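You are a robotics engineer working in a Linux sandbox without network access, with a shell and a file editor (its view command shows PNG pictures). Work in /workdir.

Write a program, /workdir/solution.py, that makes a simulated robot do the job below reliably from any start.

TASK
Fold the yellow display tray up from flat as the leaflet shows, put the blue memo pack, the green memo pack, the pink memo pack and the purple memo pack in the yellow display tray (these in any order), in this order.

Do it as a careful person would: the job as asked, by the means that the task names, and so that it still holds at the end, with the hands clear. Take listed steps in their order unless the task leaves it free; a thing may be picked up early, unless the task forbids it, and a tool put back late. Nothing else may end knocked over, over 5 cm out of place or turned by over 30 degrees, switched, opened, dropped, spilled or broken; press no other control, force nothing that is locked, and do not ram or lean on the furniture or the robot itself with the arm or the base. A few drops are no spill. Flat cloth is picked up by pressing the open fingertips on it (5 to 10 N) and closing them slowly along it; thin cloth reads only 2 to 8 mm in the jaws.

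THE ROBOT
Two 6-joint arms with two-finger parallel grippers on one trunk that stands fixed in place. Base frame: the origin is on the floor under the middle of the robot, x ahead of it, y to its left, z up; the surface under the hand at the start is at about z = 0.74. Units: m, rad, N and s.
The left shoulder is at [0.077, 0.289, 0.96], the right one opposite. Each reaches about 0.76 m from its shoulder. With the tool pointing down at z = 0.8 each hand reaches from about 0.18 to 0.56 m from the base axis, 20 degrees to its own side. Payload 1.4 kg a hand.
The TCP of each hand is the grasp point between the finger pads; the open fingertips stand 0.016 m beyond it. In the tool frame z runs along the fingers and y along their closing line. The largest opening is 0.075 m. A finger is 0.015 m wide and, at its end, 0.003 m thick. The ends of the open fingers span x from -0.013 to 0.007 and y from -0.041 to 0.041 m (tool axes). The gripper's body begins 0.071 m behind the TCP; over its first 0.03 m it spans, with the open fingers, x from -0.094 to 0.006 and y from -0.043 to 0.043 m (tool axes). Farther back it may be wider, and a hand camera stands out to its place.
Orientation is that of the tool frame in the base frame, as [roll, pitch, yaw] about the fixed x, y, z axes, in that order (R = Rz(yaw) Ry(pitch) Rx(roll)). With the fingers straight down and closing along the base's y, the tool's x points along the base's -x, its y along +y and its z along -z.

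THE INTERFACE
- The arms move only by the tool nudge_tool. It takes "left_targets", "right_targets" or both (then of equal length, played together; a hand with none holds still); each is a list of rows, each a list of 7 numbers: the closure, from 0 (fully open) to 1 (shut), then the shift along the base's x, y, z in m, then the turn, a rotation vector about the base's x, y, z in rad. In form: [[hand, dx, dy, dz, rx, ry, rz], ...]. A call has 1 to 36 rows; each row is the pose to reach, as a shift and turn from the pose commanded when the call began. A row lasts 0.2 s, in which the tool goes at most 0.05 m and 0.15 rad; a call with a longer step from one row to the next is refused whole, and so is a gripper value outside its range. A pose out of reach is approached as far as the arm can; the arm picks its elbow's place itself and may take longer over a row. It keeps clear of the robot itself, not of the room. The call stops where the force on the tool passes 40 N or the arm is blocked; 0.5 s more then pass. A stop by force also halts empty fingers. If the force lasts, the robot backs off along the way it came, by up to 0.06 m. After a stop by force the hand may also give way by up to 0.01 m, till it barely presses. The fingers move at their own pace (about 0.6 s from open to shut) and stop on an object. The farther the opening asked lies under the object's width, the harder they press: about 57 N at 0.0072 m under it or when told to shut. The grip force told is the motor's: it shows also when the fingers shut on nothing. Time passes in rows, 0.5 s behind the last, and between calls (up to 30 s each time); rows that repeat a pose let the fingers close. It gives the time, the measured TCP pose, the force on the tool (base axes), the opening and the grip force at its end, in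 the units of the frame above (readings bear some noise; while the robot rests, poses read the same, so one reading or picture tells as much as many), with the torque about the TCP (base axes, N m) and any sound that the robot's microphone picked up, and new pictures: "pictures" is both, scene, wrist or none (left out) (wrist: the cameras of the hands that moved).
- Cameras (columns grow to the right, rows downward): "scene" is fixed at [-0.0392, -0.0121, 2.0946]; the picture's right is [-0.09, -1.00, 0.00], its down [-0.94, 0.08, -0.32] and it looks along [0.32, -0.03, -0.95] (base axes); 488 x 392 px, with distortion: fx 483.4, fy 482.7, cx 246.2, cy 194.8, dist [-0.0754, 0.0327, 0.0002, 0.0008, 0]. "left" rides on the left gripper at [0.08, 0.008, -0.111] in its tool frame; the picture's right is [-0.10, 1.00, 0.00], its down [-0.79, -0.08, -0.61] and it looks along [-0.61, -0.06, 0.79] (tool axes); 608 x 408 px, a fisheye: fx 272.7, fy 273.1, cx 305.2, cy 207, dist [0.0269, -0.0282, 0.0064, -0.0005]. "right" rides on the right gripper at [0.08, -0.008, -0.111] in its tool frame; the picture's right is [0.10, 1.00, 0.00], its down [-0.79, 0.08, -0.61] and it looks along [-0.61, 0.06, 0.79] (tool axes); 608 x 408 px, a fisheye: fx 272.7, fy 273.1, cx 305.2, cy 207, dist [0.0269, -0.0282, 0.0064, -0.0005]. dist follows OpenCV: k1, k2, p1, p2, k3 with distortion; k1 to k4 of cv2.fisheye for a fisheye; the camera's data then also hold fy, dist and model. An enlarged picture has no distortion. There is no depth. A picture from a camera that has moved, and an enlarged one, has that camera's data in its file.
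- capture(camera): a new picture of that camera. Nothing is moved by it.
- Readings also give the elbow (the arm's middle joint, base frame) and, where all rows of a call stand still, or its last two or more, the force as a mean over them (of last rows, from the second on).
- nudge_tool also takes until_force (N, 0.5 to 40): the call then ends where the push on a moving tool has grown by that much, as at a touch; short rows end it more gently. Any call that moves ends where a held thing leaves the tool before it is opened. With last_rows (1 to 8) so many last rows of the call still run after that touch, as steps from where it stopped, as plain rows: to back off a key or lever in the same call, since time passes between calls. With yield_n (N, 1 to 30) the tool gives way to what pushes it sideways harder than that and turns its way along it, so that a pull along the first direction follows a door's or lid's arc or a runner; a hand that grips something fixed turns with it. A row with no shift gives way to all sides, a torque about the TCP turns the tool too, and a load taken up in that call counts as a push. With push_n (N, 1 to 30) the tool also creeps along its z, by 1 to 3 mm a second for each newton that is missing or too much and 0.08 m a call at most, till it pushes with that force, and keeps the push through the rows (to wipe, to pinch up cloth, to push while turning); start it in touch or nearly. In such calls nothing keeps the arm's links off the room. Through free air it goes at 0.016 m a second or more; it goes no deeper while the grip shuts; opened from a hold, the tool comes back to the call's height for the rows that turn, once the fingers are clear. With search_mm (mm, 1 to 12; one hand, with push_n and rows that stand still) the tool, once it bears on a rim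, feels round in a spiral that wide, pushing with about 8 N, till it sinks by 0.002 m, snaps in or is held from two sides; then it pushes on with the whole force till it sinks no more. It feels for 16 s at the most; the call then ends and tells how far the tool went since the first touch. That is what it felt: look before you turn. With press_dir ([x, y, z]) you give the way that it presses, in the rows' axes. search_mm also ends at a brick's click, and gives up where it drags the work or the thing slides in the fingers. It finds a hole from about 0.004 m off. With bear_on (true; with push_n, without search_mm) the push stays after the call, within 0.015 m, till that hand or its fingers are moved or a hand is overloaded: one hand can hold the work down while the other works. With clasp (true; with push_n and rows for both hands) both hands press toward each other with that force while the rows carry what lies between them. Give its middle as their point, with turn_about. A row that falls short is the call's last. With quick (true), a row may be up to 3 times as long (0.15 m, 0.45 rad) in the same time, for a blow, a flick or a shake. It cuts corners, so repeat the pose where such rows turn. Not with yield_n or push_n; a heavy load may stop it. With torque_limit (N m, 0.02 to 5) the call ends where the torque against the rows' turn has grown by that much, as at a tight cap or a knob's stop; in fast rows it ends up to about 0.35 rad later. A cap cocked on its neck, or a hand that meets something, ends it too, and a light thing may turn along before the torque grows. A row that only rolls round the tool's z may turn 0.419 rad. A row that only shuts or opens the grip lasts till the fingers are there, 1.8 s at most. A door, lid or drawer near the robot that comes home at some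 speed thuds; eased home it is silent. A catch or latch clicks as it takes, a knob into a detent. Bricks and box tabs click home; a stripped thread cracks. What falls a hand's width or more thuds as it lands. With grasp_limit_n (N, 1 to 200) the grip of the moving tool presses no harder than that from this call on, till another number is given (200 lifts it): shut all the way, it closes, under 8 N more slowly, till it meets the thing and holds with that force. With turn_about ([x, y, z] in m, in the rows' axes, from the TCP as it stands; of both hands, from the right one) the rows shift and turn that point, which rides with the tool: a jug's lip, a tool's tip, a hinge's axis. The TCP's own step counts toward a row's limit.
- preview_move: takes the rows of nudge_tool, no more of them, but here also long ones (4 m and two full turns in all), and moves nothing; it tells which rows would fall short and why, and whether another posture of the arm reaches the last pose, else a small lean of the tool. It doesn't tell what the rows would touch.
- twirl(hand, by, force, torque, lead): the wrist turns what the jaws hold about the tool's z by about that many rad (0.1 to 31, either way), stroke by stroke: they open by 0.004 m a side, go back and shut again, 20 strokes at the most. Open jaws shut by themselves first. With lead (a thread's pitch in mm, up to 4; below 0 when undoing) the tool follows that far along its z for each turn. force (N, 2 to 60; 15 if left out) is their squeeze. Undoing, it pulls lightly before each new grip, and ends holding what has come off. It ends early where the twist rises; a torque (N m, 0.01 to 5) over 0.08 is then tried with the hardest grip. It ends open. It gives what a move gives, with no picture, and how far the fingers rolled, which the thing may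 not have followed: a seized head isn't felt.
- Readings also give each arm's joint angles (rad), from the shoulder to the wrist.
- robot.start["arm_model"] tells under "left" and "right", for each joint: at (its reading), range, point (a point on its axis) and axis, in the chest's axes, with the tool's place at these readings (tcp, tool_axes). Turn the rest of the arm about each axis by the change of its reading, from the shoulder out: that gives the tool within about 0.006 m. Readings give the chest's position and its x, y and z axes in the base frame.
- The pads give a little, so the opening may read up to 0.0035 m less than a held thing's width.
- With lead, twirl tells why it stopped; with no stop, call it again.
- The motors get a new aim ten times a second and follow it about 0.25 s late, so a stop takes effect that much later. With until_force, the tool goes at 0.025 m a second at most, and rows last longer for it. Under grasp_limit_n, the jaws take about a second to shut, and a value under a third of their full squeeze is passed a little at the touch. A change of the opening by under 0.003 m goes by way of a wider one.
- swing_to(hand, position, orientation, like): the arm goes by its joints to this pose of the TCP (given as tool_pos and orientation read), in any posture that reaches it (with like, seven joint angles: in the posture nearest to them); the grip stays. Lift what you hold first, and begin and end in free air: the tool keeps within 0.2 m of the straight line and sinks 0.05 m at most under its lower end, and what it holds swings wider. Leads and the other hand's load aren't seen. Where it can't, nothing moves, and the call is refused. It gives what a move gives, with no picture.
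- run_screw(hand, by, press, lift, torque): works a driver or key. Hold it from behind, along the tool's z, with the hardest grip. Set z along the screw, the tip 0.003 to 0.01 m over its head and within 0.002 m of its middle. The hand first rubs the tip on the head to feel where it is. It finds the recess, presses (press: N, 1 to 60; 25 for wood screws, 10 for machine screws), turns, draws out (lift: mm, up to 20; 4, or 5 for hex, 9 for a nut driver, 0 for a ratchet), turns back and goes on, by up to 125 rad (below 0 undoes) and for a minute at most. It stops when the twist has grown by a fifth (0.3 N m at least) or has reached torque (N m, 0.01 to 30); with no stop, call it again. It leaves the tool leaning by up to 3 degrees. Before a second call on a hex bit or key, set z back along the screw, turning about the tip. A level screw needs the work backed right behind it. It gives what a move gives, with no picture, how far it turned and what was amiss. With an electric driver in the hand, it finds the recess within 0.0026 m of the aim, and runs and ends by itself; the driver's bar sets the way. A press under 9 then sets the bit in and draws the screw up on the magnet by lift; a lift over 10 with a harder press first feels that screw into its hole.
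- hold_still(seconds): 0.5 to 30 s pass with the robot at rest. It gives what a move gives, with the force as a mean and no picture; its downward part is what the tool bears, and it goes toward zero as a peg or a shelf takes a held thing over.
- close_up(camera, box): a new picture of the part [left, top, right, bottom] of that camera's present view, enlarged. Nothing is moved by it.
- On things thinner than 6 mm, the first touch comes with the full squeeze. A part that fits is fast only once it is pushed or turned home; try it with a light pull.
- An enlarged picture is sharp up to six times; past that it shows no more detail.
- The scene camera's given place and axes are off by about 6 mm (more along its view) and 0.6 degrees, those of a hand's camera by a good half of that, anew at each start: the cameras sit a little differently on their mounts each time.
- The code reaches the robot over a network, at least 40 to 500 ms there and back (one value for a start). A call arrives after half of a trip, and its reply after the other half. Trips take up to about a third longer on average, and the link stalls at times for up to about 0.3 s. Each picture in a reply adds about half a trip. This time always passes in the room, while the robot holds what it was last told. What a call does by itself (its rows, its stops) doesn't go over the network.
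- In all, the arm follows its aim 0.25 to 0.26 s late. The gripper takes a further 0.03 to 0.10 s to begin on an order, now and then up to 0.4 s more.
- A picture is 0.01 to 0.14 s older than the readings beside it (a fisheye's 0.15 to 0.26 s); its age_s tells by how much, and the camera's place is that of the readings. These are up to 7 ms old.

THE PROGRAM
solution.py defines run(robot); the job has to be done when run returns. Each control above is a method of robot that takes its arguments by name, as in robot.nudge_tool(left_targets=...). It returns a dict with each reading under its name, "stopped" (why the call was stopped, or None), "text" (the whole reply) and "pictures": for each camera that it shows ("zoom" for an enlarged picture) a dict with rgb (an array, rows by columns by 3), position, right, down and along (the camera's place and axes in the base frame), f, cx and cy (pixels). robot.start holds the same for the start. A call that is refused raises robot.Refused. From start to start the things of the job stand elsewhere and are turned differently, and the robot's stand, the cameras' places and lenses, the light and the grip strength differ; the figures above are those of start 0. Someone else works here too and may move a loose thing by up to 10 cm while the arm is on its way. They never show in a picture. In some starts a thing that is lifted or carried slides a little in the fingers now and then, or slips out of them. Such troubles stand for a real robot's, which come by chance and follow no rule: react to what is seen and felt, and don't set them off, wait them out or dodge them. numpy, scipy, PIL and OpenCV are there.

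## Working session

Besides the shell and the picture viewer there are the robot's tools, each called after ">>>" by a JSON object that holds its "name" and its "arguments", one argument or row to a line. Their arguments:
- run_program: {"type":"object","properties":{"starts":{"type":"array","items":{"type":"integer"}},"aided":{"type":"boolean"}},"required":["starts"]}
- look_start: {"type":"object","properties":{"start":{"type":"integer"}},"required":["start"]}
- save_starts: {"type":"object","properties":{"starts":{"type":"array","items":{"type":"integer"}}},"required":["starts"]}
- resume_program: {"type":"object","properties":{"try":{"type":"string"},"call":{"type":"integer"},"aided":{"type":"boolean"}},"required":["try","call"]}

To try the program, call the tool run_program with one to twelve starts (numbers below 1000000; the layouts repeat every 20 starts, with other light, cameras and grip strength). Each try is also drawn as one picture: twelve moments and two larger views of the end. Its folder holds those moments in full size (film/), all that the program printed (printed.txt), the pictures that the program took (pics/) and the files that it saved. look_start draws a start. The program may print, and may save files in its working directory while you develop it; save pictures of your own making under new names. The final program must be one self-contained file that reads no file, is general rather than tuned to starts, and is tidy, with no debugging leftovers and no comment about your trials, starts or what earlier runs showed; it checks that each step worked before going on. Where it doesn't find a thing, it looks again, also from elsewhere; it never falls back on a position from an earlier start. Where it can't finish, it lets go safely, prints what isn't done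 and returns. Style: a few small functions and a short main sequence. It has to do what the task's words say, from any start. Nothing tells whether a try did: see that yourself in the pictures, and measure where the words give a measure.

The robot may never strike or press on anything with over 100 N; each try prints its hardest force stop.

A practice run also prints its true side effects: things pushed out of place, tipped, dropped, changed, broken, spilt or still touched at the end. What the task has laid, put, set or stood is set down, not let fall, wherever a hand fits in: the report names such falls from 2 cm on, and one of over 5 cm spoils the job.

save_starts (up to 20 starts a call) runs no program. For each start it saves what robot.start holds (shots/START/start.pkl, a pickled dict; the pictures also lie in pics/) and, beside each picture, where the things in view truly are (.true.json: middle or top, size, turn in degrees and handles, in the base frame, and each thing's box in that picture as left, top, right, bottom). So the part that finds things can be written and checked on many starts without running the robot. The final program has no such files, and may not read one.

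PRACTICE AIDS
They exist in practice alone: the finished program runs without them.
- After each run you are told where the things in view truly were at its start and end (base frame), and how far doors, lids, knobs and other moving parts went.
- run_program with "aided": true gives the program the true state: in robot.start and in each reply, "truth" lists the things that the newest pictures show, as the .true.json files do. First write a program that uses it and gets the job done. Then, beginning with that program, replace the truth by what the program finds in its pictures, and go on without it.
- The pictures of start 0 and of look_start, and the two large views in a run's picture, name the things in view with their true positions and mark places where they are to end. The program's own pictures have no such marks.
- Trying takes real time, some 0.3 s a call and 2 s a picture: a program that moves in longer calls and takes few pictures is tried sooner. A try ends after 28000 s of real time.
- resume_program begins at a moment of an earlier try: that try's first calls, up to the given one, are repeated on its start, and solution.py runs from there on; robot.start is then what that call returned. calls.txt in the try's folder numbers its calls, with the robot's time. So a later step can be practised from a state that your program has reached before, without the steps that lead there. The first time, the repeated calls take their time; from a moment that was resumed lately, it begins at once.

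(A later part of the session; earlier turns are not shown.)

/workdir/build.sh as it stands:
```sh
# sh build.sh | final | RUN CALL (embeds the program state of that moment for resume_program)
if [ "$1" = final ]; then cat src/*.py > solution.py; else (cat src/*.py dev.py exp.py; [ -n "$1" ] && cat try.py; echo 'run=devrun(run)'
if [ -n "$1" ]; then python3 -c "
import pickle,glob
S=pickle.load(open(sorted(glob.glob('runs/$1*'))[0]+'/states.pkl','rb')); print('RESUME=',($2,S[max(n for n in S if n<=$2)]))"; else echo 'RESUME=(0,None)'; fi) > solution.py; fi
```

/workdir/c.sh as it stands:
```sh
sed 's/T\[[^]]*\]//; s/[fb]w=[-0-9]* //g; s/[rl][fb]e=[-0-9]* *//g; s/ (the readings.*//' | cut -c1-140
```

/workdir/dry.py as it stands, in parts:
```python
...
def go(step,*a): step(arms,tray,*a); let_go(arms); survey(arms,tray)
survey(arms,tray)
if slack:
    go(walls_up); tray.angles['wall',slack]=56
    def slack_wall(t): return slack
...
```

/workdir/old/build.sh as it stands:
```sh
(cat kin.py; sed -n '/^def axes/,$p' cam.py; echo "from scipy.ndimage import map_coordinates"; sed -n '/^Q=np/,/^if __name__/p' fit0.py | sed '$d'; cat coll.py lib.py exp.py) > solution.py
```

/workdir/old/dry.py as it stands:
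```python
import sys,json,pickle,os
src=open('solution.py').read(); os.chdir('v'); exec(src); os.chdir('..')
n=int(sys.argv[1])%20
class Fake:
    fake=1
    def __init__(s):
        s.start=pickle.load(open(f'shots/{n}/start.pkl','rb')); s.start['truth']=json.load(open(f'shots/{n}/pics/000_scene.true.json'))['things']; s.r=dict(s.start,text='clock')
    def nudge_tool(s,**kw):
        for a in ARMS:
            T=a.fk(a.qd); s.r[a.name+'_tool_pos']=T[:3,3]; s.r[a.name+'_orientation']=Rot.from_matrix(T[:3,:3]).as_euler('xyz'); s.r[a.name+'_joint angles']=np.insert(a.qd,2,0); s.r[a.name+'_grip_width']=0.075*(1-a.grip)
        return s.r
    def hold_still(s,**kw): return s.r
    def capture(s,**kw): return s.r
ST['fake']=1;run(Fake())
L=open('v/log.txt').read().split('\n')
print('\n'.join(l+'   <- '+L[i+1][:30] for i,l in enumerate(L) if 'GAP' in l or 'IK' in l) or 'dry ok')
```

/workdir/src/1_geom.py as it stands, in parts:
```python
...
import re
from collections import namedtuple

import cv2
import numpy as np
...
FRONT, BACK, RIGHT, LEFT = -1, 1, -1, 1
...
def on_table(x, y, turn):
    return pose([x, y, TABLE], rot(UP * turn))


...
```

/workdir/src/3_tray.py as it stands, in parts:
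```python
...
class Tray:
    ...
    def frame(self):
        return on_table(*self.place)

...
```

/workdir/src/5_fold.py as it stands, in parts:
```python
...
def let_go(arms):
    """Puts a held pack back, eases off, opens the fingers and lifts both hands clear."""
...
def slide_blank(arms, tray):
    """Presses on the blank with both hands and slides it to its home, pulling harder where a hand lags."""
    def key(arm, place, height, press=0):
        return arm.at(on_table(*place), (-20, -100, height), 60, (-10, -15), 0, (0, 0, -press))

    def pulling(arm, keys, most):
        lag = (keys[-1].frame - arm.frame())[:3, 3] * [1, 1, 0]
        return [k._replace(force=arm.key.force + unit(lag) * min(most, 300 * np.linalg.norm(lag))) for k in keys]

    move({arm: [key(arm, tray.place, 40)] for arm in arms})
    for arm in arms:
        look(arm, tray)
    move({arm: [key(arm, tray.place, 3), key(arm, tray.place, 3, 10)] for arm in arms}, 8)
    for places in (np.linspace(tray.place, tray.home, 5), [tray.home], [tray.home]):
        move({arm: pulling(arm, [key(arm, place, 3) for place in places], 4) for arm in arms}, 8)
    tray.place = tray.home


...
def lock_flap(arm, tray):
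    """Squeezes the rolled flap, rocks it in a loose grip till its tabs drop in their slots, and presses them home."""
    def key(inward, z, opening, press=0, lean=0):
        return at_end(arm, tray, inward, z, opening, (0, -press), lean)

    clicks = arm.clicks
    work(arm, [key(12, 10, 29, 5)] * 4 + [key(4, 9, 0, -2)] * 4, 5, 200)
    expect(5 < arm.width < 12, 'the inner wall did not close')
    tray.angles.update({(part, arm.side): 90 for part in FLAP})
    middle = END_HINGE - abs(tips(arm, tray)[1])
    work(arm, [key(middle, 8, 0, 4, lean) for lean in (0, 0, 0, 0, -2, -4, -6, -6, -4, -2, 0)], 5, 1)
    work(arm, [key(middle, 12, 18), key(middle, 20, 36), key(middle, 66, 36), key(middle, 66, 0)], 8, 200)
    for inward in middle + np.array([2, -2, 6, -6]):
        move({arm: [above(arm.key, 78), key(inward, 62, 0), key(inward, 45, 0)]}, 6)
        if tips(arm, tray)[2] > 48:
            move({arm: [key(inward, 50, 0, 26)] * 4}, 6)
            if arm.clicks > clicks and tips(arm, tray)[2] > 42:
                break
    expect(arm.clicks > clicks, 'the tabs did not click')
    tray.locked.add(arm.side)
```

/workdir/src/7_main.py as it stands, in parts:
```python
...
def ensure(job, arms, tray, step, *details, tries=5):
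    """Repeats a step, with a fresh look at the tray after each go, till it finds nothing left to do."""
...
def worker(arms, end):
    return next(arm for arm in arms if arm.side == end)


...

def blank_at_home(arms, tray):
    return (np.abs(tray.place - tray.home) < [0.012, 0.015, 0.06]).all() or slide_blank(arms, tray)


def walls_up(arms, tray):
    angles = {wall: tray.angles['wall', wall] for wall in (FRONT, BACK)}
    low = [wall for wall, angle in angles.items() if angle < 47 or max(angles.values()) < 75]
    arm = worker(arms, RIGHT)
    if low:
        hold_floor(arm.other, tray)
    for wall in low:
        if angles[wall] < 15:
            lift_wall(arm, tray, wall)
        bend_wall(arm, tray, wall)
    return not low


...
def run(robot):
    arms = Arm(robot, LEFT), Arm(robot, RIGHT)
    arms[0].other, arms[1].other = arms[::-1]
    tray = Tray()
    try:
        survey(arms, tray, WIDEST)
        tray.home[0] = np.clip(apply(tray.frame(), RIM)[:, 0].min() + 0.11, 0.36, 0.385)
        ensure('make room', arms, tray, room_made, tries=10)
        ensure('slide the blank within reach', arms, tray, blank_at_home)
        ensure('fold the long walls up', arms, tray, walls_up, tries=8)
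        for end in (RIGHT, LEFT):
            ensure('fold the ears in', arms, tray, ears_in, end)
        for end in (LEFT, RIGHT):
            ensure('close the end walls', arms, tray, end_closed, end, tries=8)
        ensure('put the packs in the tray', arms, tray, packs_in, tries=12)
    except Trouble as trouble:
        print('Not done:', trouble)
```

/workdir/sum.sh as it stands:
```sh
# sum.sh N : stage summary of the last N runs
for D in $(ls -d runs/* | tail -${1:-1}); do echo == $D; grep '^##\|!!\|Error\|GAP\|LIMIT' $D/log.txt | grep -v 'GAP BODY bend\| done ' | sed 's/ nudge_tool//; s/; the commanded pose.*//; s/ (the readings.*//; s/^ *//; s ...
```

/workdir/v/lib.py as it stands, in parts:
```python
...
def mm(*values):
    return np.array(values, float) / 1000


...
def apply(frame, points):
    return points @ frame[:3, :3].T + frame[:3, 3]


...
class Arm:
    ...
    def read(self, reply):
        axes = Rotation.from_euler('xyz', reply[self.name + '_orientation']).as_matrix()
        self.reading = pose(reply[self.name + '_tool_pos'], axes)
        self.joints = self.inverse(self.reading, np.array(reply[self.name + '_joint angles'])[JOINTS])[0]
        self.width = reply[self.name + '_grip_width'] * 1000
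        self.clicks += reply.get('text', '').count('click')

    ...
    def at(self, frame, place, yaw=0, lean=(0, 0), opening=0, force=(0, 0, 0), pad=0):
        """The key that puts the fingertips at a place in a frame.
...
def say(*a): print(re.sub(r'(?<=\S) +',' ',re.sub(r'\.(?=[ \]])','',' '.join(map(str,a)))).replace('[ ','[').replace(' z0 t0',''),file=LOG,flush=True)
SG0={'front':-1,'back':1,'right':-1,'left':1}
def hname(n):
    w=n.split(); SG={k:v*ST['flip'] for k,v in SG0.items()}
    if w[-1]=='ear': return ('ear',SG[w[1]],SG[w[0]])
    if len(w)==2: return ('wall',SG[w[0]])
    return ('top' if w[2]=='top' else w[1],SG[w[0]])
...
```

```bash
cd /workdir && cat ed.py; cat > e.py <<'E'
from ed import *
import re
def rep(f,a,b):
    s=open(f).read(); assert s.count(a)==1,(f,a,s.count(a)); open(f,'w').write(s.replace(a,b))
F='src/5_fold.py'; M='src/7_main.py'
rep(F,'''    """Presses on the blank with both hands and slides it to its home, pulling harder where a hand lags."""
    def key(arm, place, height, press=0):
        return arm.at(on_table(*place), (-20, -100, height), 60, (-10, -15), 0, (0, 0, -press))
''','''    """Presses on both ends of the blank and slides it to its home, pulling harder where a hand lags."""
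    def key(arm, place, height, press=0):
        u = np.clip(360 - 1000 * tray.place[0], -70, 50)
        return arm.at(on_table(*place), (u, -192, height), 60, (-10, -8), 0, (0, 0, -press))
''')
rep(F,"np.array([2, -2, 6, -6])","np.array([4, 0, 7, -4])")
rep(F,"key(inward, 50, 0, 26)","key(inward, 50, 0, 35)")
rep(M,'''def blank_at_home(arms, tray):
    return (np.abs(tray.place - tray.home) < [0.012, 0.015, 0.06]).all() or slide_blank(arms, tray)


''','')
rep(M,'''    arm = worker(arms, RIGHT)
    if low:
''','''    arm = worker(arms, RIGHT)
    if low and (np.abs(tray.place - tray.home) > [0.014, 0.02, 0.07]).any():
        return slide_blank(arms, tray)
    if low:
''')
rep(M,'''        ensure('slide the blank within reach', arms, tray, blank_at_home)
        ensure('fold the long walls up', arms, tray, walls_up, tries=8)''','''        ensure('fold the long walls up', arms, tray, walls_up, tries=12)''')
rep(M,'''    except Trouble as trouble:
        print('Not done:', trouble)''','''    except (Trouble, robot.Refused) as trouble:
        with suppress(Trouble, robot.Refused):
            let_go(arms)
        print('Not done:', trouble)''')
rep('src/1_geom.py','from collections import namedtuple\n','from collections import namedtuple\nfrom contextlib import suppress\n')
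E
PYTHONPATH=. python3 e.py && cat >> ed.py <<'E'
def rep(f,a,b):
    f=__import__('glob').glob(f'src/{f}*')[0]; s=open(f).read(); assert s.count(a)==1,(f,a,s.count(a)); open(f,'w').write(s.replace(a,b))
E
python3 - <<'E'
s=open('/workdir/dry.py').read()
s=s.replace("if slack:\n","if slack==2:\n    for p in ((.369,-.019,20),(.412,-.182,23),(.364,.115,15),(.328,.114,-14),(.387,.013,27),(.447,.046,-20),(.307,-.121,-19),(.474,-.104,28),(.338,-.1,-10)):\n        tray.place=np.r_[p[:2],np.radians(p[2])]; say('GAP --',p); go(slide_blank)\nelif slack:\n")
open('/workdir/dry.py','w').write(s)
E
python3 dry.py .36 2
```

```text
def sub(f,a,b):
    s=open(f).read(); assert s.count(a)==1,(f,a,s.count(a)); open(f,'w').write(s.replace(a,b))
def func(f,name,new):
    "replace top-level def/class"
    import re
    s=open(f).read(); m=re.search(r'^(def|class) '+name+r'\b.*?(?=^\S|\Z)',s,re.S|re.M); assert m,name
    open(f,'w').write(s[:m.start()]+(new.strip('\n')+'\n\n\n' if new.strip() else '')+s[m.end():])
GAP -- (0.369, -0.019, 20)
GAP -- (0.412, -0.182, 23)
  GAP BODY slide_blank:578 (-8, 'left', 27, 1)
  GAP BODY slide_blank:580 (-8, 'left', 27, 0)
GAP -- (0.364, 0.115, 15)
GAP -- (0.328, 0.114, -14)
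GAP -- (0.387, 0.013, 27)
  GAP BODY slide_blank:578 (-25, 'left', 27, 1)
  GAP BODY slide_blank:580 (-25, 'left', 27, 0)
GAP -- (0.447, 0.046, -20)
GAP -- (0.307, -0.121, -19)
GAP -- (0.474, -0.104, 28)
GAP -- (0.338, -0.1, -10) 
```

```bash
cd /workdir && cat > e.py <<'E'
from ed import *
rep('5',"u = np.clip(360 - 1000 * tray.place[0], -70, 50)","u = np.clip(360 - 1000 * apply(tray.frame(), mm(0, arm.side * 192, 0))[0], -70, 60)")
E
PYTHONPATH=. python3 e.py; python3 dry.py .36 2 | grep -v "GAP --"; sh build.sh
```

```text
(no output)
```

>>> {"name": "run_program", "arguments": {
  "starts": [2,4,5,8,9,11],
  "aided": true
}}

```text
start 2: the program ran to its end; ended at 854 s after 313 calls; force stops 0; side effects: none; picture: runs/056_start2/film.png
truly, at the start (base frame, m): yellow display tray middle [0.411, -0.002, 0.741], turned -99.0 degrees; blue memo pack middle [0.431, 0.383, 0.754], turned 82.0 degrees; yellow display tray inside top [0.415, -0.003, 0.743], turned -99.0 degrees; green memo pack middle [0.429, 0.301, 0.754], turned -98.0 degrees; pink memo pack middle [0.424, -0.312, 0.754], turned -162.0 degrees; purple memo pack middle [0.709, -0.197, 0.754], turned -114.0 degrees; yellow display tray right wall top middle [0.383, -0.169, 0.741], turned to 0.0 degrees (shut 90.0, open 0.0); yellow display tray right inner wall middle [0.379, -0.196, 0.741], turned to 0.0 degrees (shut 90.0, open 0.0); yellow display tray right outer wall middle [0.388, -0.142, 0.741], turned to 0.0 degrees (shut 90.0, open 0.0); yellow display tray left front ear middle [0.317, 0.176, 0.741], turned to 0.0 degrees (shut 90.0, open 0.0); yellow display tray right front ear middle [0.265, -0.14, 0.741], turned to 0.0 degrees (shut 90.0, open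 0.0); yellow display tray front wall middle [0.289, 0.018, 0.741], turned to 0.0 degrees (shut 90.0, open 0.0); yellow display tray left outer wall middle [0.434, 0.139, 0.741], turned to 0.0 degrees (shut 90.0, open 0.0); yellow display tray left wall top middle [0.438, 0.166, 0.741], turned to 0.0 degrees (shut 90.0, open 0.0); yellow display tray left inner wall middle [0.443, 0.192, 0.741], turned to 0.0 degrees (shut 90.0, open 0.0); yellow display tray right back ear middle [0.505, -0.179, 0.741], turned to 0.0 degrees (shut 90.0, open 0.0)
truly, at the end (base frame, m): yellow display tray middle [0.347, 0.016, 0.741], turned -88.0 degrees; blue memo pack middle [0.431, 0.401, 0.754], turned 70.0 degrees; yellow display tray inside top [0.351, 0.017, 0.743], turned -88.0 degrees; green memo pack middle [0.339, 0.367, 0.754], turned -99.0 degrees; pink memo pack middle [0.422, -0.358, 0.754], turned -162.0 degrees; purple memo pack middle [0.709, -0.197, 0.754], turned -114.0 degrees; yellow display tray back wall middle [0.448, 0.02, 0.766], turned to 85.7 degrees (shut 90.0, open 0.0); yellow display tray left back ear middle [0.399, 0.133, 0.768], turned to 89.7 degrees (shut 90.0, open 0.0); yellow display tray left wall top middle [0.343, 0.132, 0.789], turned to 94.0 degrees (shut 90.0, open 0.0); yellow display tray left inner wall middle [0.343, 0.128, 0.765], turned to 85.2 degrees (shut 90.0, open 0.0); yellow display tray left outer wall middle [0.343, 0.135, 0.766], turned to 89.4 degrees (shut 90.0, open 0.0); yellow display tray right inner wall middle [0.354, -0.175, 0.762], turned to -0.3 degrees (shut 90.0, open 0.0); yellow display tray right back ear middle [0.408, -0.106, 0.767], turned to 78.5 degrees (shut 90.0, open 0.0); yellow display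 tray right wall top middle [0.353, -0.153, 0.747], turned to 31.2 degrees (shut 90.0, open 0.0); yellow display tray right outer wall middle [0.352, -0.126, 0.743], turned to 4.0 degrees (shut 90.0, open 0.0); yellow display tray left front ear middle [0.287, 0.13, 0.768], turned to 89.7 degrees (shut 90.0, open 0.0)
truly, parts that move: yellow display tray right wall top turns from 90 (shut) to 0 (open) degrees: 0 at the start, -0.2 to 31.2 on the way, 31.2 at the end; yellow display tray right inner wall turns from 90 (shut) to 0 (open) degrees: 0 at the start, -2 to 0.5 on the way, -0.3 at the end; yellow display tray right outer wall turns from 90 (shut) to 0 (open) degrees: 0 at the start, -4.5 to 7.3 on the way, 4 at the end; yellow display tray left front ear turns from 90 (shut) to 0 (open) degrees: 0 at the start, -2.5 to 146.4 on the way, 89.7 at the end; yellow display tray right front ear turns from 90 (shut) to 0 (open) degrees: 0 at the start, -2.5 to 141.1 on the way, 76.9 at the end; yellow display tray front wall turns from 90 (shut) to 0 (open) degrees: 0 at the start, 0 to 135.7 on the way, 85.8 at the end; yellow display tray left outer wall turns from 90 (shut) to 0 (open) degrees: 0 at the start, 0 to 90.6 on the way, 89.4 at the end; yellow display tray left wall top turns from 90 (shut) to 0 (open) degrees: 0 at the start, -0.2 to 99.7 on the way, 94 at the end
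Not done: close the end walls: it does not stay so

start 4: the program ran to its end; ended at 884 s after 361 calls; force stops 0; side effects: none; picture: runs/056_start4/film.png
truly, at the start (base frame, m): yellow display tray middle [0.376, -0.073, 0.741], turned -107.0 degrees; blue memo pack middle [0.28, 0.207, 0.754], turned -105.0 degrees; yellow display tray inside top [0.379, -0.074, 0.743], turned -107.0 degrees; green memo pack middle [0.465, 0.228, 0.754], turned -39.0 degrees; pink memo pack middle [0.328, -0.466, 0.754], turned -138.0 degrees; purple memo pack middle [0.49, -0.456, 0.754], turned 49.0 degrees; yellow display tray front wall middle [0.258, -0.036, 0.741], turned to 0.0 degrees (shut 90.0, open 0.0); yellow display tray left front ear middle [0.307, 0.116, 0.741], turned to 0.0 degrees (shut 90.0, open 0.0); yellow display tray right inner wall middle [0.317, -0.261, 0.741], turned to 0.0 degrees (shut 90.0, open 0.0); yellow display tray right wall top middle [0.325, -0.235, 0.741], turned to 0.0 degrees (shut 90.0, open 0.0); yellow display tray right outer wall middle [0.334, -0.209, 0.741], turned to 0.0 degrees (shut 90.0, open 0.0); yellow display tray left outer wall middle [0.418, 0.063, 0.741], turned to 0.0 degrees (shut 90.0, open 0.0); yellow display tray right back ear middle [0.445, -0.262, 0.741], turned to 0.0 degrees (shut 90.0, open 0.0); yellow display tray left wall top middle [0.426, 0.089, 0.741], turned to 0.0 degrees (shut 90.0, open 0.0); yellow display tray right front ear middle [0.212, -0.189, 0.741], turned to 0.0 degrees (shut 90.0, open 0.0); yellow display tray left inner wall middle [0.434, 0.115, 0.741], turned to 0.0 degrees (shut 90.0, open 0.0)
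truly, at the end (base frame, m): yellow display tray middle [0.355, 0.014, 0.741], turned -88.0 degrees; blue memo pack middle [0.345, 0.367, 0.754], turned -102.0 degrees; yellow display tray inside top [0.359, 0.014, 0.743], turned -88.0 degrees; green memo pack middle [0.481, 0.353, 0.754], turned -39.0 degrees; pink memo pack middle [0.328, -0.466, 0.754], turned -138.0 degrees; purple memo pack middle [0.49, -0.456, 0.754], turned 49.0 degrees; yellow display tray back wall middle [0.456, 0.018, 0.766], turned to 86.1 degrees (shut 90.0, open 0.0); yellow display tray left back ear middle [0.407, 0.131, 0.767], turned to 89.7 degrees (shut 90.0, open 0.0); yellow display tray left wall top middle [0.351, 0.129, 0.789], turned to 94.1 degrees (shut 90.0, open 0.0); yellow display tray left inner wall middle [0.351, 0.125, 0.765], turned to 85.0 degrees (shut 90.0, open 0.0); yellow display tray left outer wall middle [0.351, 0.132, 0.766], turned to 89.4 degrees (shut 90.0, open 0.0); yellow display tray right inner wall middle [0.363, -0.175, 0.765], turned to -0.2 degrees (shut 90.0, open 0.0); yellow display tray right back ear middle [0.416, -0.105, 0.767], turned to 82.7 degrees (shut 90.0, open 0.0); yellow display tray right wall top middle [0.362, -0.155, 0.747], turned to 37.0 degrees (shut 90.0, open 0.0); yellow display tray right outer wall middle [0.361, -0.129, 0.743], turned to 4.1 degrees (shut 90.0, open 0.0); yellow display tray left front ear middle [0.295, 0.126, 0.768], turned to 89.7 degrees (shut 90.0, open 0.0)
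truly, parts that move: yellow display tray front wall turns from 90 (shut) to 0 (open) degrees: 0 at the start, 0 to 134 on the way, 85.7 at the end; yellow display tray left front ear turns from 90 (shut) to 0 (open) degrees: 0 at the start, -5.2 to 152.5 on the way, 89.7 at the end; yellow display tray right inner wall turns from 90 (shut) to 0 (open) degrees: 0 at the start, -2 to 0.3 on the way, -0.2 at the end; yellow display tray right wall top turns from 90 (shut) to 0 (open) degrees: 0 at the start, -0.2 to 37 on the way, 37 at the end; yellow display tray right outer wall turns from 90 (shut) to 0 (open) degrees: 0 at the start, -4 to 5.2 on the way, 4.1 at the end; yellow display tray left outer wall turns from 90 (shut) to 0 (open) degrees: 0 at the start, 0 to 90.6 on the way, 89.4 at the end; yellow display tray right back ear turns from 90 (shut) to 0 (open) degrees: 0 at the start, -1.1 to 154.6 on the way, 82.7 at the end; yellow display tray left wall top turns from 90 (shut) to 0 (open) degrees: 0 at the start, -0.2 to 99.7 on the way, 94.1 at the end
Not done: close the end walls: it does not stay so

start 5: the program ran to its end; ended at 817 s after 359 calls; force stops 1, the hardest at 40 N; side effects: none; picture: runs/056_start5/film.png
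truly, at the start (base frame, m): yellow display tray middle [0.338, -0.1, 0.741], turned 80.0 degrees; blue memo pack middle [0.252, 0.253, 0.754], turned -101.0 degrees; yellow display tray inside top [0.334, -0.1, 0.743], turned 80.0 degrees; green memo pack middle [0.432, 0.32, 0.754], turned -21.0 degrees; pink memo pack middle [0.258, -0.434, 0.754], turned -56.0 degrees; purple memo pack middle [0.451, -0.444, 0.754], turned 73.0 degrees; yellow display tray right back ear middle [0.247, 0.078, 0.741], turned to 0.0 degrees (shut 90.0, open 0.0); yellow display tray right outer wall middle [0.364, 0.04, 0.741], turned to 0.0 degrees (shut 90.0, open 0.0); yellow display tray right wall top middle [0.368, 0.067, 0.741], turned to 0.0 degrees (shut 90.0, open 0.0); yellow display tray right inner wall middle [0.373, 0.093, 0.741], turned to 0.0 degrees (shut 90.0, open 0.0); yellow display tray back wall middle [0.217, -0.079, 0.741], turned to 0.0 degrees (shut 90.0, open 0.0); yellow display tray left outer wall middle [0.313, -0.241, 0.741], turned to 0.0 degrees (shut 90.0, open 0.0); yellow display tray left wall top middle [0.308, -0.268, 0.741], turned to 0.0 degrees (shut 90.0, open 0.0); yellow display tray left inner wall middle [0.303, -0.294, 0.741], turned to 0.0 degrees (shut 90.0, open 0.0); yellow display tray right front ear middle [0.486, 0.035, 0.741], turned to 0.0 degrees (shut 90.0, open 0.0); yellow display tray left back ear middle [0.19, -0.236, 0.741], turned to 0.0 degrees (shut 90.0, open 0.0)
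truly, at the end (base frame, m): yellow display tray middle [0.364, 0.004, 0.741], turned 89.0 degrees; blue memo pack middle [0.403, 0.059, 0.757], turned 179.0 degrees; yellow display tray inside top [0.36, 0.004, 0.743], turned 89.0 degrees; green memo pack middle [0.324, 0.063, 0.757], turned 179.0 degrees; pink memo pack middle [0.325, -0.046, 0.757], turned -1.0 degrees; purple memo pack middle [0.405, -0.051, 0.757], turned 177.0 degrees; yellow display tray right wall top middle [0.366, 0.119, 0.789], turned to 93.7 degrees (shut 90.0, open 0.0); yellow display tray left wall top middle [0.363, -0.111, 0.789], turned to 94.8 degrees (shut 90.0, open 0.0); yellow display tray right outer wall middle [0.366, 0.123, 0.766], turned to 89.4 degrees (shut 90.0, open 0.0); yellow display tray right front ear middle [0.421, 0.119, 0.766], turned to 89.7 degrees (shut 90.0, open 0.0); yellow display tray right inner wall middle [0.366, 0.116, 0.765], turned to 85.5 degrees (shut 90.0, open 0.0); yellow display tray left front ear middle [0.417, -0.112, 0.766], turned to 89.7 degrees (shut 90.0, open 0.0); yellow display tray left outer wall middle [0.363, -0.114, 0.766], turned to 89.4 degrees (shut 90.0, open 0.0); yellow display tray right back ear middle [0.31, 0.12, 0.767], turned to 89.7 degrees (shut 90.0, open 0.0); yellow display tray left inner wall middle [0.363, -0.107, 0.765], turned to 84.3 degrees (shut 90.0, open 0.0); yellow display tray left back ear middle [0.307, -0.11, 0.767], turned to 89.7 degrees (shut 90.0, open 0.0)
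truly, parts that move: yellow display tray right back ear turns from 90 (shut) to 0 (open) degrees: 0 at the start, -10.2 to 146.4 on the way, 89.7 at the end; yellow display tray right outer wall turns from 90 (shut) to 0 (open) degrees: 0 at the start, 0 to 90.6 on the way, 89.4 at the end; yellow display tray right wall top turns from 90 (shut) to 0 (open) degrees: 0 at the start, -0.1 to 99.6 on the way, 93.7 at the end; yellow display tray right inner wall turns from 90 (shut) to 0 (open) degrees: 0 at the start, 0 to 110.9 on the way, 85.5 at the end; yellow display tray back wall turns from 90 (shut) to 0 (open) degrees: 0 at the start, 0 to 136.6 on the way, 86.1 at the end; yellow display tray left outer wall turns from 90 (shut) to 0 (open) degrees: 0 at the start, -0.1 to 90.6 on the way, 89.4 at the end; yellow display tray left wall top turns from 90 (shut) to 0 (open) degrees: 0 at the start, -0.3 to 99.8 on the way, 94.8 at the end; yellow display tray left inner wall turns from 90 (shut) to 0 (open) degrees: 0 at the start, 0 to 109.4 on the way, 84.3 at the end

start 8: the program ran to its end; ended at 839 s after 359 calls; force stops 0; side effects: none; picture: runs/056_start8/film.png
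truly, at the start (base frame, m): yellow display tray middle [0.364, 0.115, 0.741], turned 105.0 degrees; blue memo pack middle [0.366, 0.439, 0.754], turned 48.0 degrees; yellow display tray inside top [0.36, 0.114, 0.743], turned 105.0 degrees; green memo pack middle [0.598, 0.379, 0.754], turned 149.0 degrees; pink memo pack middle [0.27, -0.272, 0.754], turned -128.0 degrees; purple memo pack middle [0.635, -0.264, 0.754], turned -159.0 degrees; yellow display tray left back ear middle [0.289, -0.072, 0.741], turned to 0.0 degrees (shut 90.0, open 0.0); yellow display tray left wall top middle [0.409, -0.049, 0.741], turned to 0.0 degrees (shut 90.0, open 0.0); yellow display tray left inner wall middle [0.417, -0.075, 0.741], turned to 0.0 degrees (shut 90.0, open 0.0); yellow display tray left outer wall middle [0.402, -0.023, 0.741], turned to 0.0 degrees (shut 90.0, open 0.0); yellow display tray back wall middle [0.246, 0.082, 0.741], turned to 0.0 degrees (shut 90.0, open 0.0); yellow display tray right outer wall middle [0.326, 0.252, 0.741], turned to 0.0 degrees (shut 90.0, open 0.0); yellow display tray right wall top middle [0.319, 0.278, 0.741], turned to 0.0 degrees (shut 90.0, open 0.0); yellow display tray right inner wall middle [0.312, 0.304, 0.741], turned to 0.0 degrees (shut 90.0, open 0.0); yellow display tray right back ear middle [0.204, 0.236, 0.741], turned to 0.0 degrees (shut 90.0, open 0.0); yellow display tray right front ear middle [0.439, 0.301, 0.741], turned to 0.0 degrees (shut 90.0, open 0.0)
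truly, at the end (base frame, m): yellow display tray middle [0.351, 0.002, 0.741], turned 88.0 degrees; blue memo pack middle [0.395, 0.055, 0.757], turned -2.0 degrees; yellow display tray inside top [0.347, 0.002, 0.743], turned 88.0 degrees; green memo pack middle [0.315, 0.059, 0.757], turned -2.0 degrees; pink memo pack middle [0.388, -0.049, 0.757], turned -2.0 degrees; purple memo pack middle [0.31, -0.051, 0.757], turned -2.0 degrees; yellow display tray right wall top middle [0.355, 0.117, 0.79], turned to 90.3 degrees (shut 90.0, open 0.0); yellow display tray right outer wall middle [0.355, 0.12, 0.766], turned to 89.4 degrees (shut 90.0, open 0.0); yellow display tray right front ear middle [0.41, 0.115, 0.765], turned to 89.7 degrees (shut 90.0, open 0.0); yellow display tray right inner wall middle [0.355, 0.113, 0.766], turned to 88.8 degrees (shut 90.0, open 0.0); yellow display tray left wall top middle [0.346, -0.113, 0.79], turned to 89.7 degrees (shut 90.0, open 0.0); yellow display tray right back ear middle [0.3, 0.119, 0.767], turned to 89.7 degrees (shut 90.0, open 0.0); yellow display tray left front ear middle [0.401, -0.115, 0.765], turned to 89.7 degrees (shut 90.0, open 0.0); yellow display tray left outer wall middle [0.346, -0.117, 0.766], turned to 89.4 degrees (shut 90.0, open 0.0); yellow display tray left inner wall middle [0.346, -0.11, 0.766], turned to 89.4 degrees (shut 90.0, open 0.0); yellow display tray left back ear middle [0.29, -0.111, 0.767], turned to 89.7 degrees (shut 90.0, open 0.0)
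truly, parts that move: yellow display tray left back ear turns from 90 (shut) to 0 (open) degrees: 0 at the start, -11.9 to 154 on the way, 89.7 at the end; yellow display tray left wall top turns from 90 (shut) to 0 (open) degrees: 0 at the start, -0.2 to 99.9 on the way, 89.7 at the end; yellow display tray left inner wall turns from 90 (shut) to 0 (open) degrees: 0 at the start, 0 to 108 on the way, 89.4 at the end; yellow display tray left outer wall turns from 90 (shut) to 0 (open) degrees: 0 at the start, -0.7 to 90.6 on the way, 89.4 at the end; yellow display tray back wall turns from 90 (shut) to 0 (open) degrees: 0 at the start, 0 to 136.2 on the way, 86.1 at the end; yellow display tray right outer wall turns from 90 (shut) to 0 (open) degrees: 0 at the start, 0 to 90.6 on the way, 89.4 at the end; yellow display tray right wall top turns from 90 (shut) to 0 (open) degrees: 0 at the start, -0.2 to 99.5 on the way, 90.3 at the end; yellow display tray right inner wall turns from 90 (shut) to 0 (open) degrees: 0 at the start, 0 to 109.9 on the way, 88.8 at the end

start 9: the program ran to its end; ended at 884 s after 340 calls; force stops 0; side effects: none; picture: runs/056_start9/film.png
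truly, at the start (base frame, m): yellow display tray middle [0.328, 0.114, 0.741], turned -104.0 degrees; blue memo pack middle [0.384, 0.397, 0.754], turned 33.0 degrees; yellow display tray inside top [0.331, 0.113, 0.743], turned -104.0 degrees; green memo pack middle [0.584, 0.329, 0.754], turned -97.0 degrees; pink memo pack middle [0.272, -0.269, 0.754], turned 38.0 degrees; purple memo pack middle [0.489, -0.351, 0.754], turned -175.0 degrees; yellow display tray right inner wall middle [0.281, -0.077, 0.741], turned to 0.0 degrees (shut 90.0, open 0.0); yellow display tray left outer wall middle [0.361, 0.252, 0.741], turned to 0.0 degrees (shut 90.0, open 0.0); yellow display tray right wall top middle [0.287, -0.051, 0.741], turned to 0.0 degrees (shut 90.0, open 0.0); yellow display tray right outer wall middle [0.294, -0.025, 0.741], turned to 0.0 degrees (shut 90.0, open 0.0); yellow display tray left wall top middle [0.368, 0.279, 0.741], turned to 0.0 degrees (shut 90.0, open 0.0); yellow display tray right back ear middle [0.408, -0.071, 0.741], turned to 0.0 degrees (shut 90.0, open 0.0); yellow display tray left inner wall middle [0.374, 0.305, 0.741], turned to 0.0 degrees (shut 90.0, open 0.0); yellow display tray left front ear middle [0.247, 0.298, 0.741], turned to 0.0 degrees (shut 90.0, open 0.0); yellow display tray front wall middle [0.208, 0.143, 0.741], turned to 0.0 degrees (shut 90.0, open 0.0); yellow display tray left back ear middle [0.484, 0.24, 0.741], turned to 0.0 degrees (shut 90.0, open 0.0)
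truly, at the end (base frame, m): yellow display tray middle [0.357, 0.004, 0.741], turned -90.0 degrees; blue memo pack middle [0.404, 0.059, 0.757], turned 0.0 degrees; yellow display tray inside top [0.361, 0.004, 0.743], turned -90.0 degrees; green memo pack middle [0.325, 0.059, 0.757], turned -180.0 degrees; pink memo pack middle [0.396, -0.047, 0.757], turned 180.0 degrees; purple memo pack middle [0.318, -0.047, 0.757], turned -180.0 degrees; yellow display tray left wall top middle [0.358, 0.12, 0.79], turned to 88.0 degrees (shut 90.0, open 0.0); yellow display tray right wall top middle [0.357, -0.111, 0.789], turned to 94.8 degrees (shut 90.0, open 0.0); yellow display tray right outer wall middle [0.357, -0.114, 0.766], turned to 89.4 degrees (shut 90.0, open 0.0); yellow display tray left outer wall middle [0.358, 0.123, 0.766], turned to 89.4 degrees (shut 90.0, open 0.0); yellow display tray right back ear middle [0.411, -0.111, 0.765], turned to 89.7 degrees (shut 90.0, open 0.0); yellow display tray left back ear middle [0.412, 0.119, 0.765], turned to 89.7 degrees (shut 90.0, open 0.0); yellow display tray left inner wall middle [0.358, 0.116, 0.766], turned to 91.1 degrees (shut 90.0, open 0.0); yellow display tray right inner wall middle [0.357, -0.107, 0.765], turned to 84.3 degrees (shut 90.0, open 0.0); yellow display tray right front ear middle [0.301, -0.111, 0.767], turned to 89.7 degrees (shut 90.0, open 0.0); yellow display tray left front ear middle [0.302, 0.12, 0.767], turned to 89.7 degrees (shut 90.0, open 0.0)
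truly, parts that move: yellow display tray right inner wall turns from 90 (shut) to 0 (open) degrees: 0 at the start, 0 to 109.3 on the way, 84.3 at the end; yellow display tray left outer wall turns from 90 (shut) to 0 (open) degrees: 0 at the start, -0.1 to 90.5 on the way, 89.4 at the end; yellow display tray right wall top turns from 90 (shut) to 0 (open) degrees: 0 at the start, -0.2 to 99.9 on the way, 94.8 at the end; yellow display tray right outer wall turns from 90 (shut) to 0 (open) degrees: 0 at the start, 0 to 90.6 on the way, 89.4 at the end; yellow display tray left wall top turns from 90 (shut) to 0 (open) degrees: 0 at the start, -0.1 to 98.7 on the way, 88 at the end; yellow display tray right back ear turns from 90 (shut) to 0 (open) degrees: 0 at the start, -1.3 to 154.3 on the way, 89.7 at the end; yellow display tray left inner wall turns from 90 (shut) to 0 (open) degrees: 0 at the start, 0 to 111.1 on the way, 91.1 at the end; yellow display tray left front ear turns from 90 (shut) to 0 (open) degrees: 0 at the start, -8.3 to 140.9 on the way, 89.7 at the end

start 11: the program ran to its end; ended at 735 s after 323 calls; force stops 1, the hardest at 40 N; side effects: none; picture: runs/056_start11/film.png
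truly, at the start (base frame, m): yellow display tray middle [0.387, 0.013, 0.741], turned -63.0 degrees; blue memo pack middle [0.356, 0.348, 0.754], turned 82.0 degrees; yellow display tray inside top [0.39, 0.015, 0.743], turned -63.0 degrees; green memo pack middle [0.521, 0.359, 0.754], turned -152.0 degrees; pink memo pack middle [0.29, -0.354, 0.754], turned -46.0 degrees; purple memo pack middle [0.443, -0.425, 0.754], turned -104.0 degrees; yellow display tray right front ear middle [0.349, -0.184, 0.741], turned to 0.0 degrees (shut 90.0, open 0.0); yellow display tray right outer wall middle [0.45, -0.114, 0.741], turned to 0.0 degrees (shut 90.0, open 0.0); yellow display tray right wall top middle [0.463, -0.139, 0.741], turned to 0.0 degrees (shut 90.0, open 0.0); yellow display tray right inner wall middle [0.475, -0.163, 0.741], turned to 0.0 degrees (shut 90.0, open 0.0); yellow display tray left outer wall middle [0.323, 0.141, 0.741], turned to 0.0 degrees (shut 90.0, open 0.0); yellow display tray left wall top middle [0.311, 0.165, 0.741], turned to 0.0 degrees (shut 90.0, open 0.0); yellow display tray left inner wall middle [0.299, 0.189, 0.741], turned to 0.0 degrees (shut 90.0, open 0.0); yellow display tray front wall middle [0.276, -0.042, 0.741], turned to 0.0 degrees (shut 90.0, open 0.0); yellow display tray left front ear middle [0.206, 0.102, 0.741], turned to 0.0 degrees (shut 90.0, open 0.0); yellow display tray left back ear middle [0.424, 0.211, 0.741], turned to 0.0 degrees (shut 90.0, open 0.0)
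truly, at the end (base frame, m): yellow display tray middle [0.363, 0.005, 0.741], turned -91.0 degrees; blue memo pack middle [0.405, 0.061, 0.757], turned -1.0 degrees; yellow display tray inside top [0.367, 0.005, 0.743], turned -91.0 degrees; green memo pack middle [0.323, 0.066, 0.757], turned 178.0 degrees; pink memo pack middle [0.32, -0.048, 0.757], turned -2.0 degrees; purple memo pack middle [0.4, -0.051, 0.757], turned -2.0 degrees; yellow display tray left wall top middle [0.365, 0.12, 0.789], turned to 91.5 degrees (shut 90.0, open 0.0); yellow display tray left back ear middle [0.42, 0.119, 0.765], turned to 89.7 degrees (shut 90.0, open 0.0); yellow display tray left outer wall middle [0.365, 0.123, 0.766], turned to 89.4 degrees (shut 90.0, open 0.0); yellow display tray right wall top middle [0.36, -0.11, 0.789], turned to 93.2 degrees (shut 90.0, open 0.0); yellow display tray left inner wall middle [0.365, 0.116, 0.766], turned to 87.7 degrees (shut 90.0, open 0.0); yellow display tray left front ear middle [0.309, 0.121, 0.767], turned to 89.7 degrees (shut 90.0, open 0.0); yellow display tray right back ear middle [0.415, -0.111, 0.765], turned to 89.7 degrees (shut 90.0, open 0.0); yellow display tray right outer wall middle [0.36, -0.114, 0.766], turned to 89.4 degrees (shut 90.0, open 0.0); yellow display tray right inner wall middle [0.36, -0.106, 0.766], turned to 86.0 degrees (shut 90.0, open 0.0); yellow display tray right front ear middle [0.305, -0.109, 0.767], turned to 89.7 degrees (shut 90.0, open 0.0)
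truly, parts that move: yellow display tray right front ear turns from 90 (shut) to 0 (open) degrees: 0 at the start, -10.1 to 150.8 on the way, 89.7 at the end; yellow display tray right outer wall turns from 90 (shut) to 0 (open) degrees: 0 at the start, 0 to 90.6 on the way, 89.4 at the end; yellow display tray right wall top turns from 90 (shut) to 0 (open) degrees: 0 at the start, -0.3 to 99.9 on the way, 93.2 at the end; yellow display tray right inner wall turns from 90 (shut) to 0 (open) degrees: 0 at the start, 0 to 109 on the way, 86 at the end; yellow display tray left outer wall turns from 90 (shut) to 0 (open) degrees: 0 at the start, 0 to 90.5 on the way, 89.4 at the end; yellow display tray left wall top turns from 90 (shut) to 0 (open) degrees: 0 at the start, -0.2 to 99.3 on the way, 91.5 at the end; yellow display tray left inner wall turns from 90 (shut) to 0 (open) degrees: 0 at the start, 0 to 110.1 on the way, 87.7 at the end; yellow display tray front wall turns from 90 (shut) to 0 (open) degrees: 0 at the start, 0 to 134.5 on the way, 86.1 at the end
```

```bash
cd /workdir && sh sum.sh 6
```

```text
== runs/056_start11
walls_up 16;!! 30 ['stopped in row 5 (right hand): the force on the tool passed its limit at 40 N;walls_up 73;ears_in (-1) 93;ears_in (1) 113;end_closed (1) 129;!! 149 ['click, click'];end_closed (1) 150;end_closed (-1) 166;!! 182 ['stopped in row 5 (right hand): the held thing left the tool;!! 185 ['click, click'];end_closed (-1) 188;packs_in 211;packs_in 234;packs_in 250;packs_in 273;packs_in 289;packs_in 312;
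== runs/056_start2
room_made 14;room_made 30;walls_up 48;walls_up 106;ears_in (-1) 126;ears_in (1) 146;end_closed (1) 162;!! 180 ['click, click'];end_closed (1) 183;end_closed (-1) 199;end_closed (-1) 215;end_closed (-1) 231;end_closed (-1) 247;end_closed (-1) 263;end_closed (-1) 279;end_closed (-1) 295;end_closed (-1) 311;
== runs/056_start4
room_made 14;room_made 30;room_made 46;walls_up 64;TROUBLE walls_up Trouble('the ear is not between the fingers');!! 119 ['stopped in row 22 (right hand): the held thing left the tool;TROUBLE walls_up Trouble('the ear slipped');walls_up 153;ears_in (-1) 173;ears_in (1) 193;end_closed (1) 209;!! 225 ['stopped in row 5 (left hand): the held thing left the tool;!! 228 ['click, click'];end_closed (1) 231;end_closed (-1) 247;end_closed (-1) 263;end_closed (-1) 279;end_closed (-1) 295;end_closed (-1) 311;end_closed (-1) 327;end_closed (-1) 343;end_closed (-1) 359;
== runs/056_start5
LIMIT survey:541 (0.05, 'right', 4, 0);room_made 18;room_made 34;walls_up 52;!! 90 ['stopped in row 6 (right hand): the force on the tool passed its limit at 40 N;!! 93 ['stopped in row 16 (right hand): the held thing left the tool;TROUBLE walls_up Trouble('the ear slipped');walls_up 126;ears_in (-1) 146;ears_in (1) 166;end_closed (1) 182;!! 202 ['click, click'];end_closed (1) 203;end_closed (-1) 219;!! 237 ['click, click'];end_closed (-1) 240;packs_in 263;packs_in 286;packs_in 309;packs_in 325;packs_in 348;
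== runs/056_start8
LIMIT survey:541 (0.07, 'left', 4, 0);room_made 14;walls_up 32;walls_up 88;ears_in (-1) 108;ears_in (1) 128;end_closed (1) 144;!! 164 ['click, click'];end_closed (1) 165;end_closed (-1) 181;!! 197 ['stopped in row 5 (right hand): the held thing left the tool;!! 200 ['click, click'];end_closed (-1) 203;packs_in 226;packs_in 249;packs_in 265;!! 284 ['stopped in row 8 (left hand): the held thing left the tool;TROUBLE packs_in Trouble('the pack slipped out');packs_in 309;packs_in 325;packs_in 348;
== runs/056_start9
room_made 14;walls_up 32;!! 72 ['stopped in row 12 (right hand): the held thing left the tool;TROUBLE walls_up Trouble('the ear slipped');walls_up 105;ears_in (-1) 125;ears_in (1) 145;end_closed (1) 161;!! 179 ['click, click'];end_closed (1) 182;end_closed (-1) 198;!! 214 ['stopped in row 5 (right hand): the held thing left the tool;!! 215 ['stopped in row 3 (right hand): the held thing left the tool;!! 218 ['click, click'];end_closed (-1) 221;packs_in 244;packs_in 267;packs_in 290;packs_in 306;packs_in 329;
```

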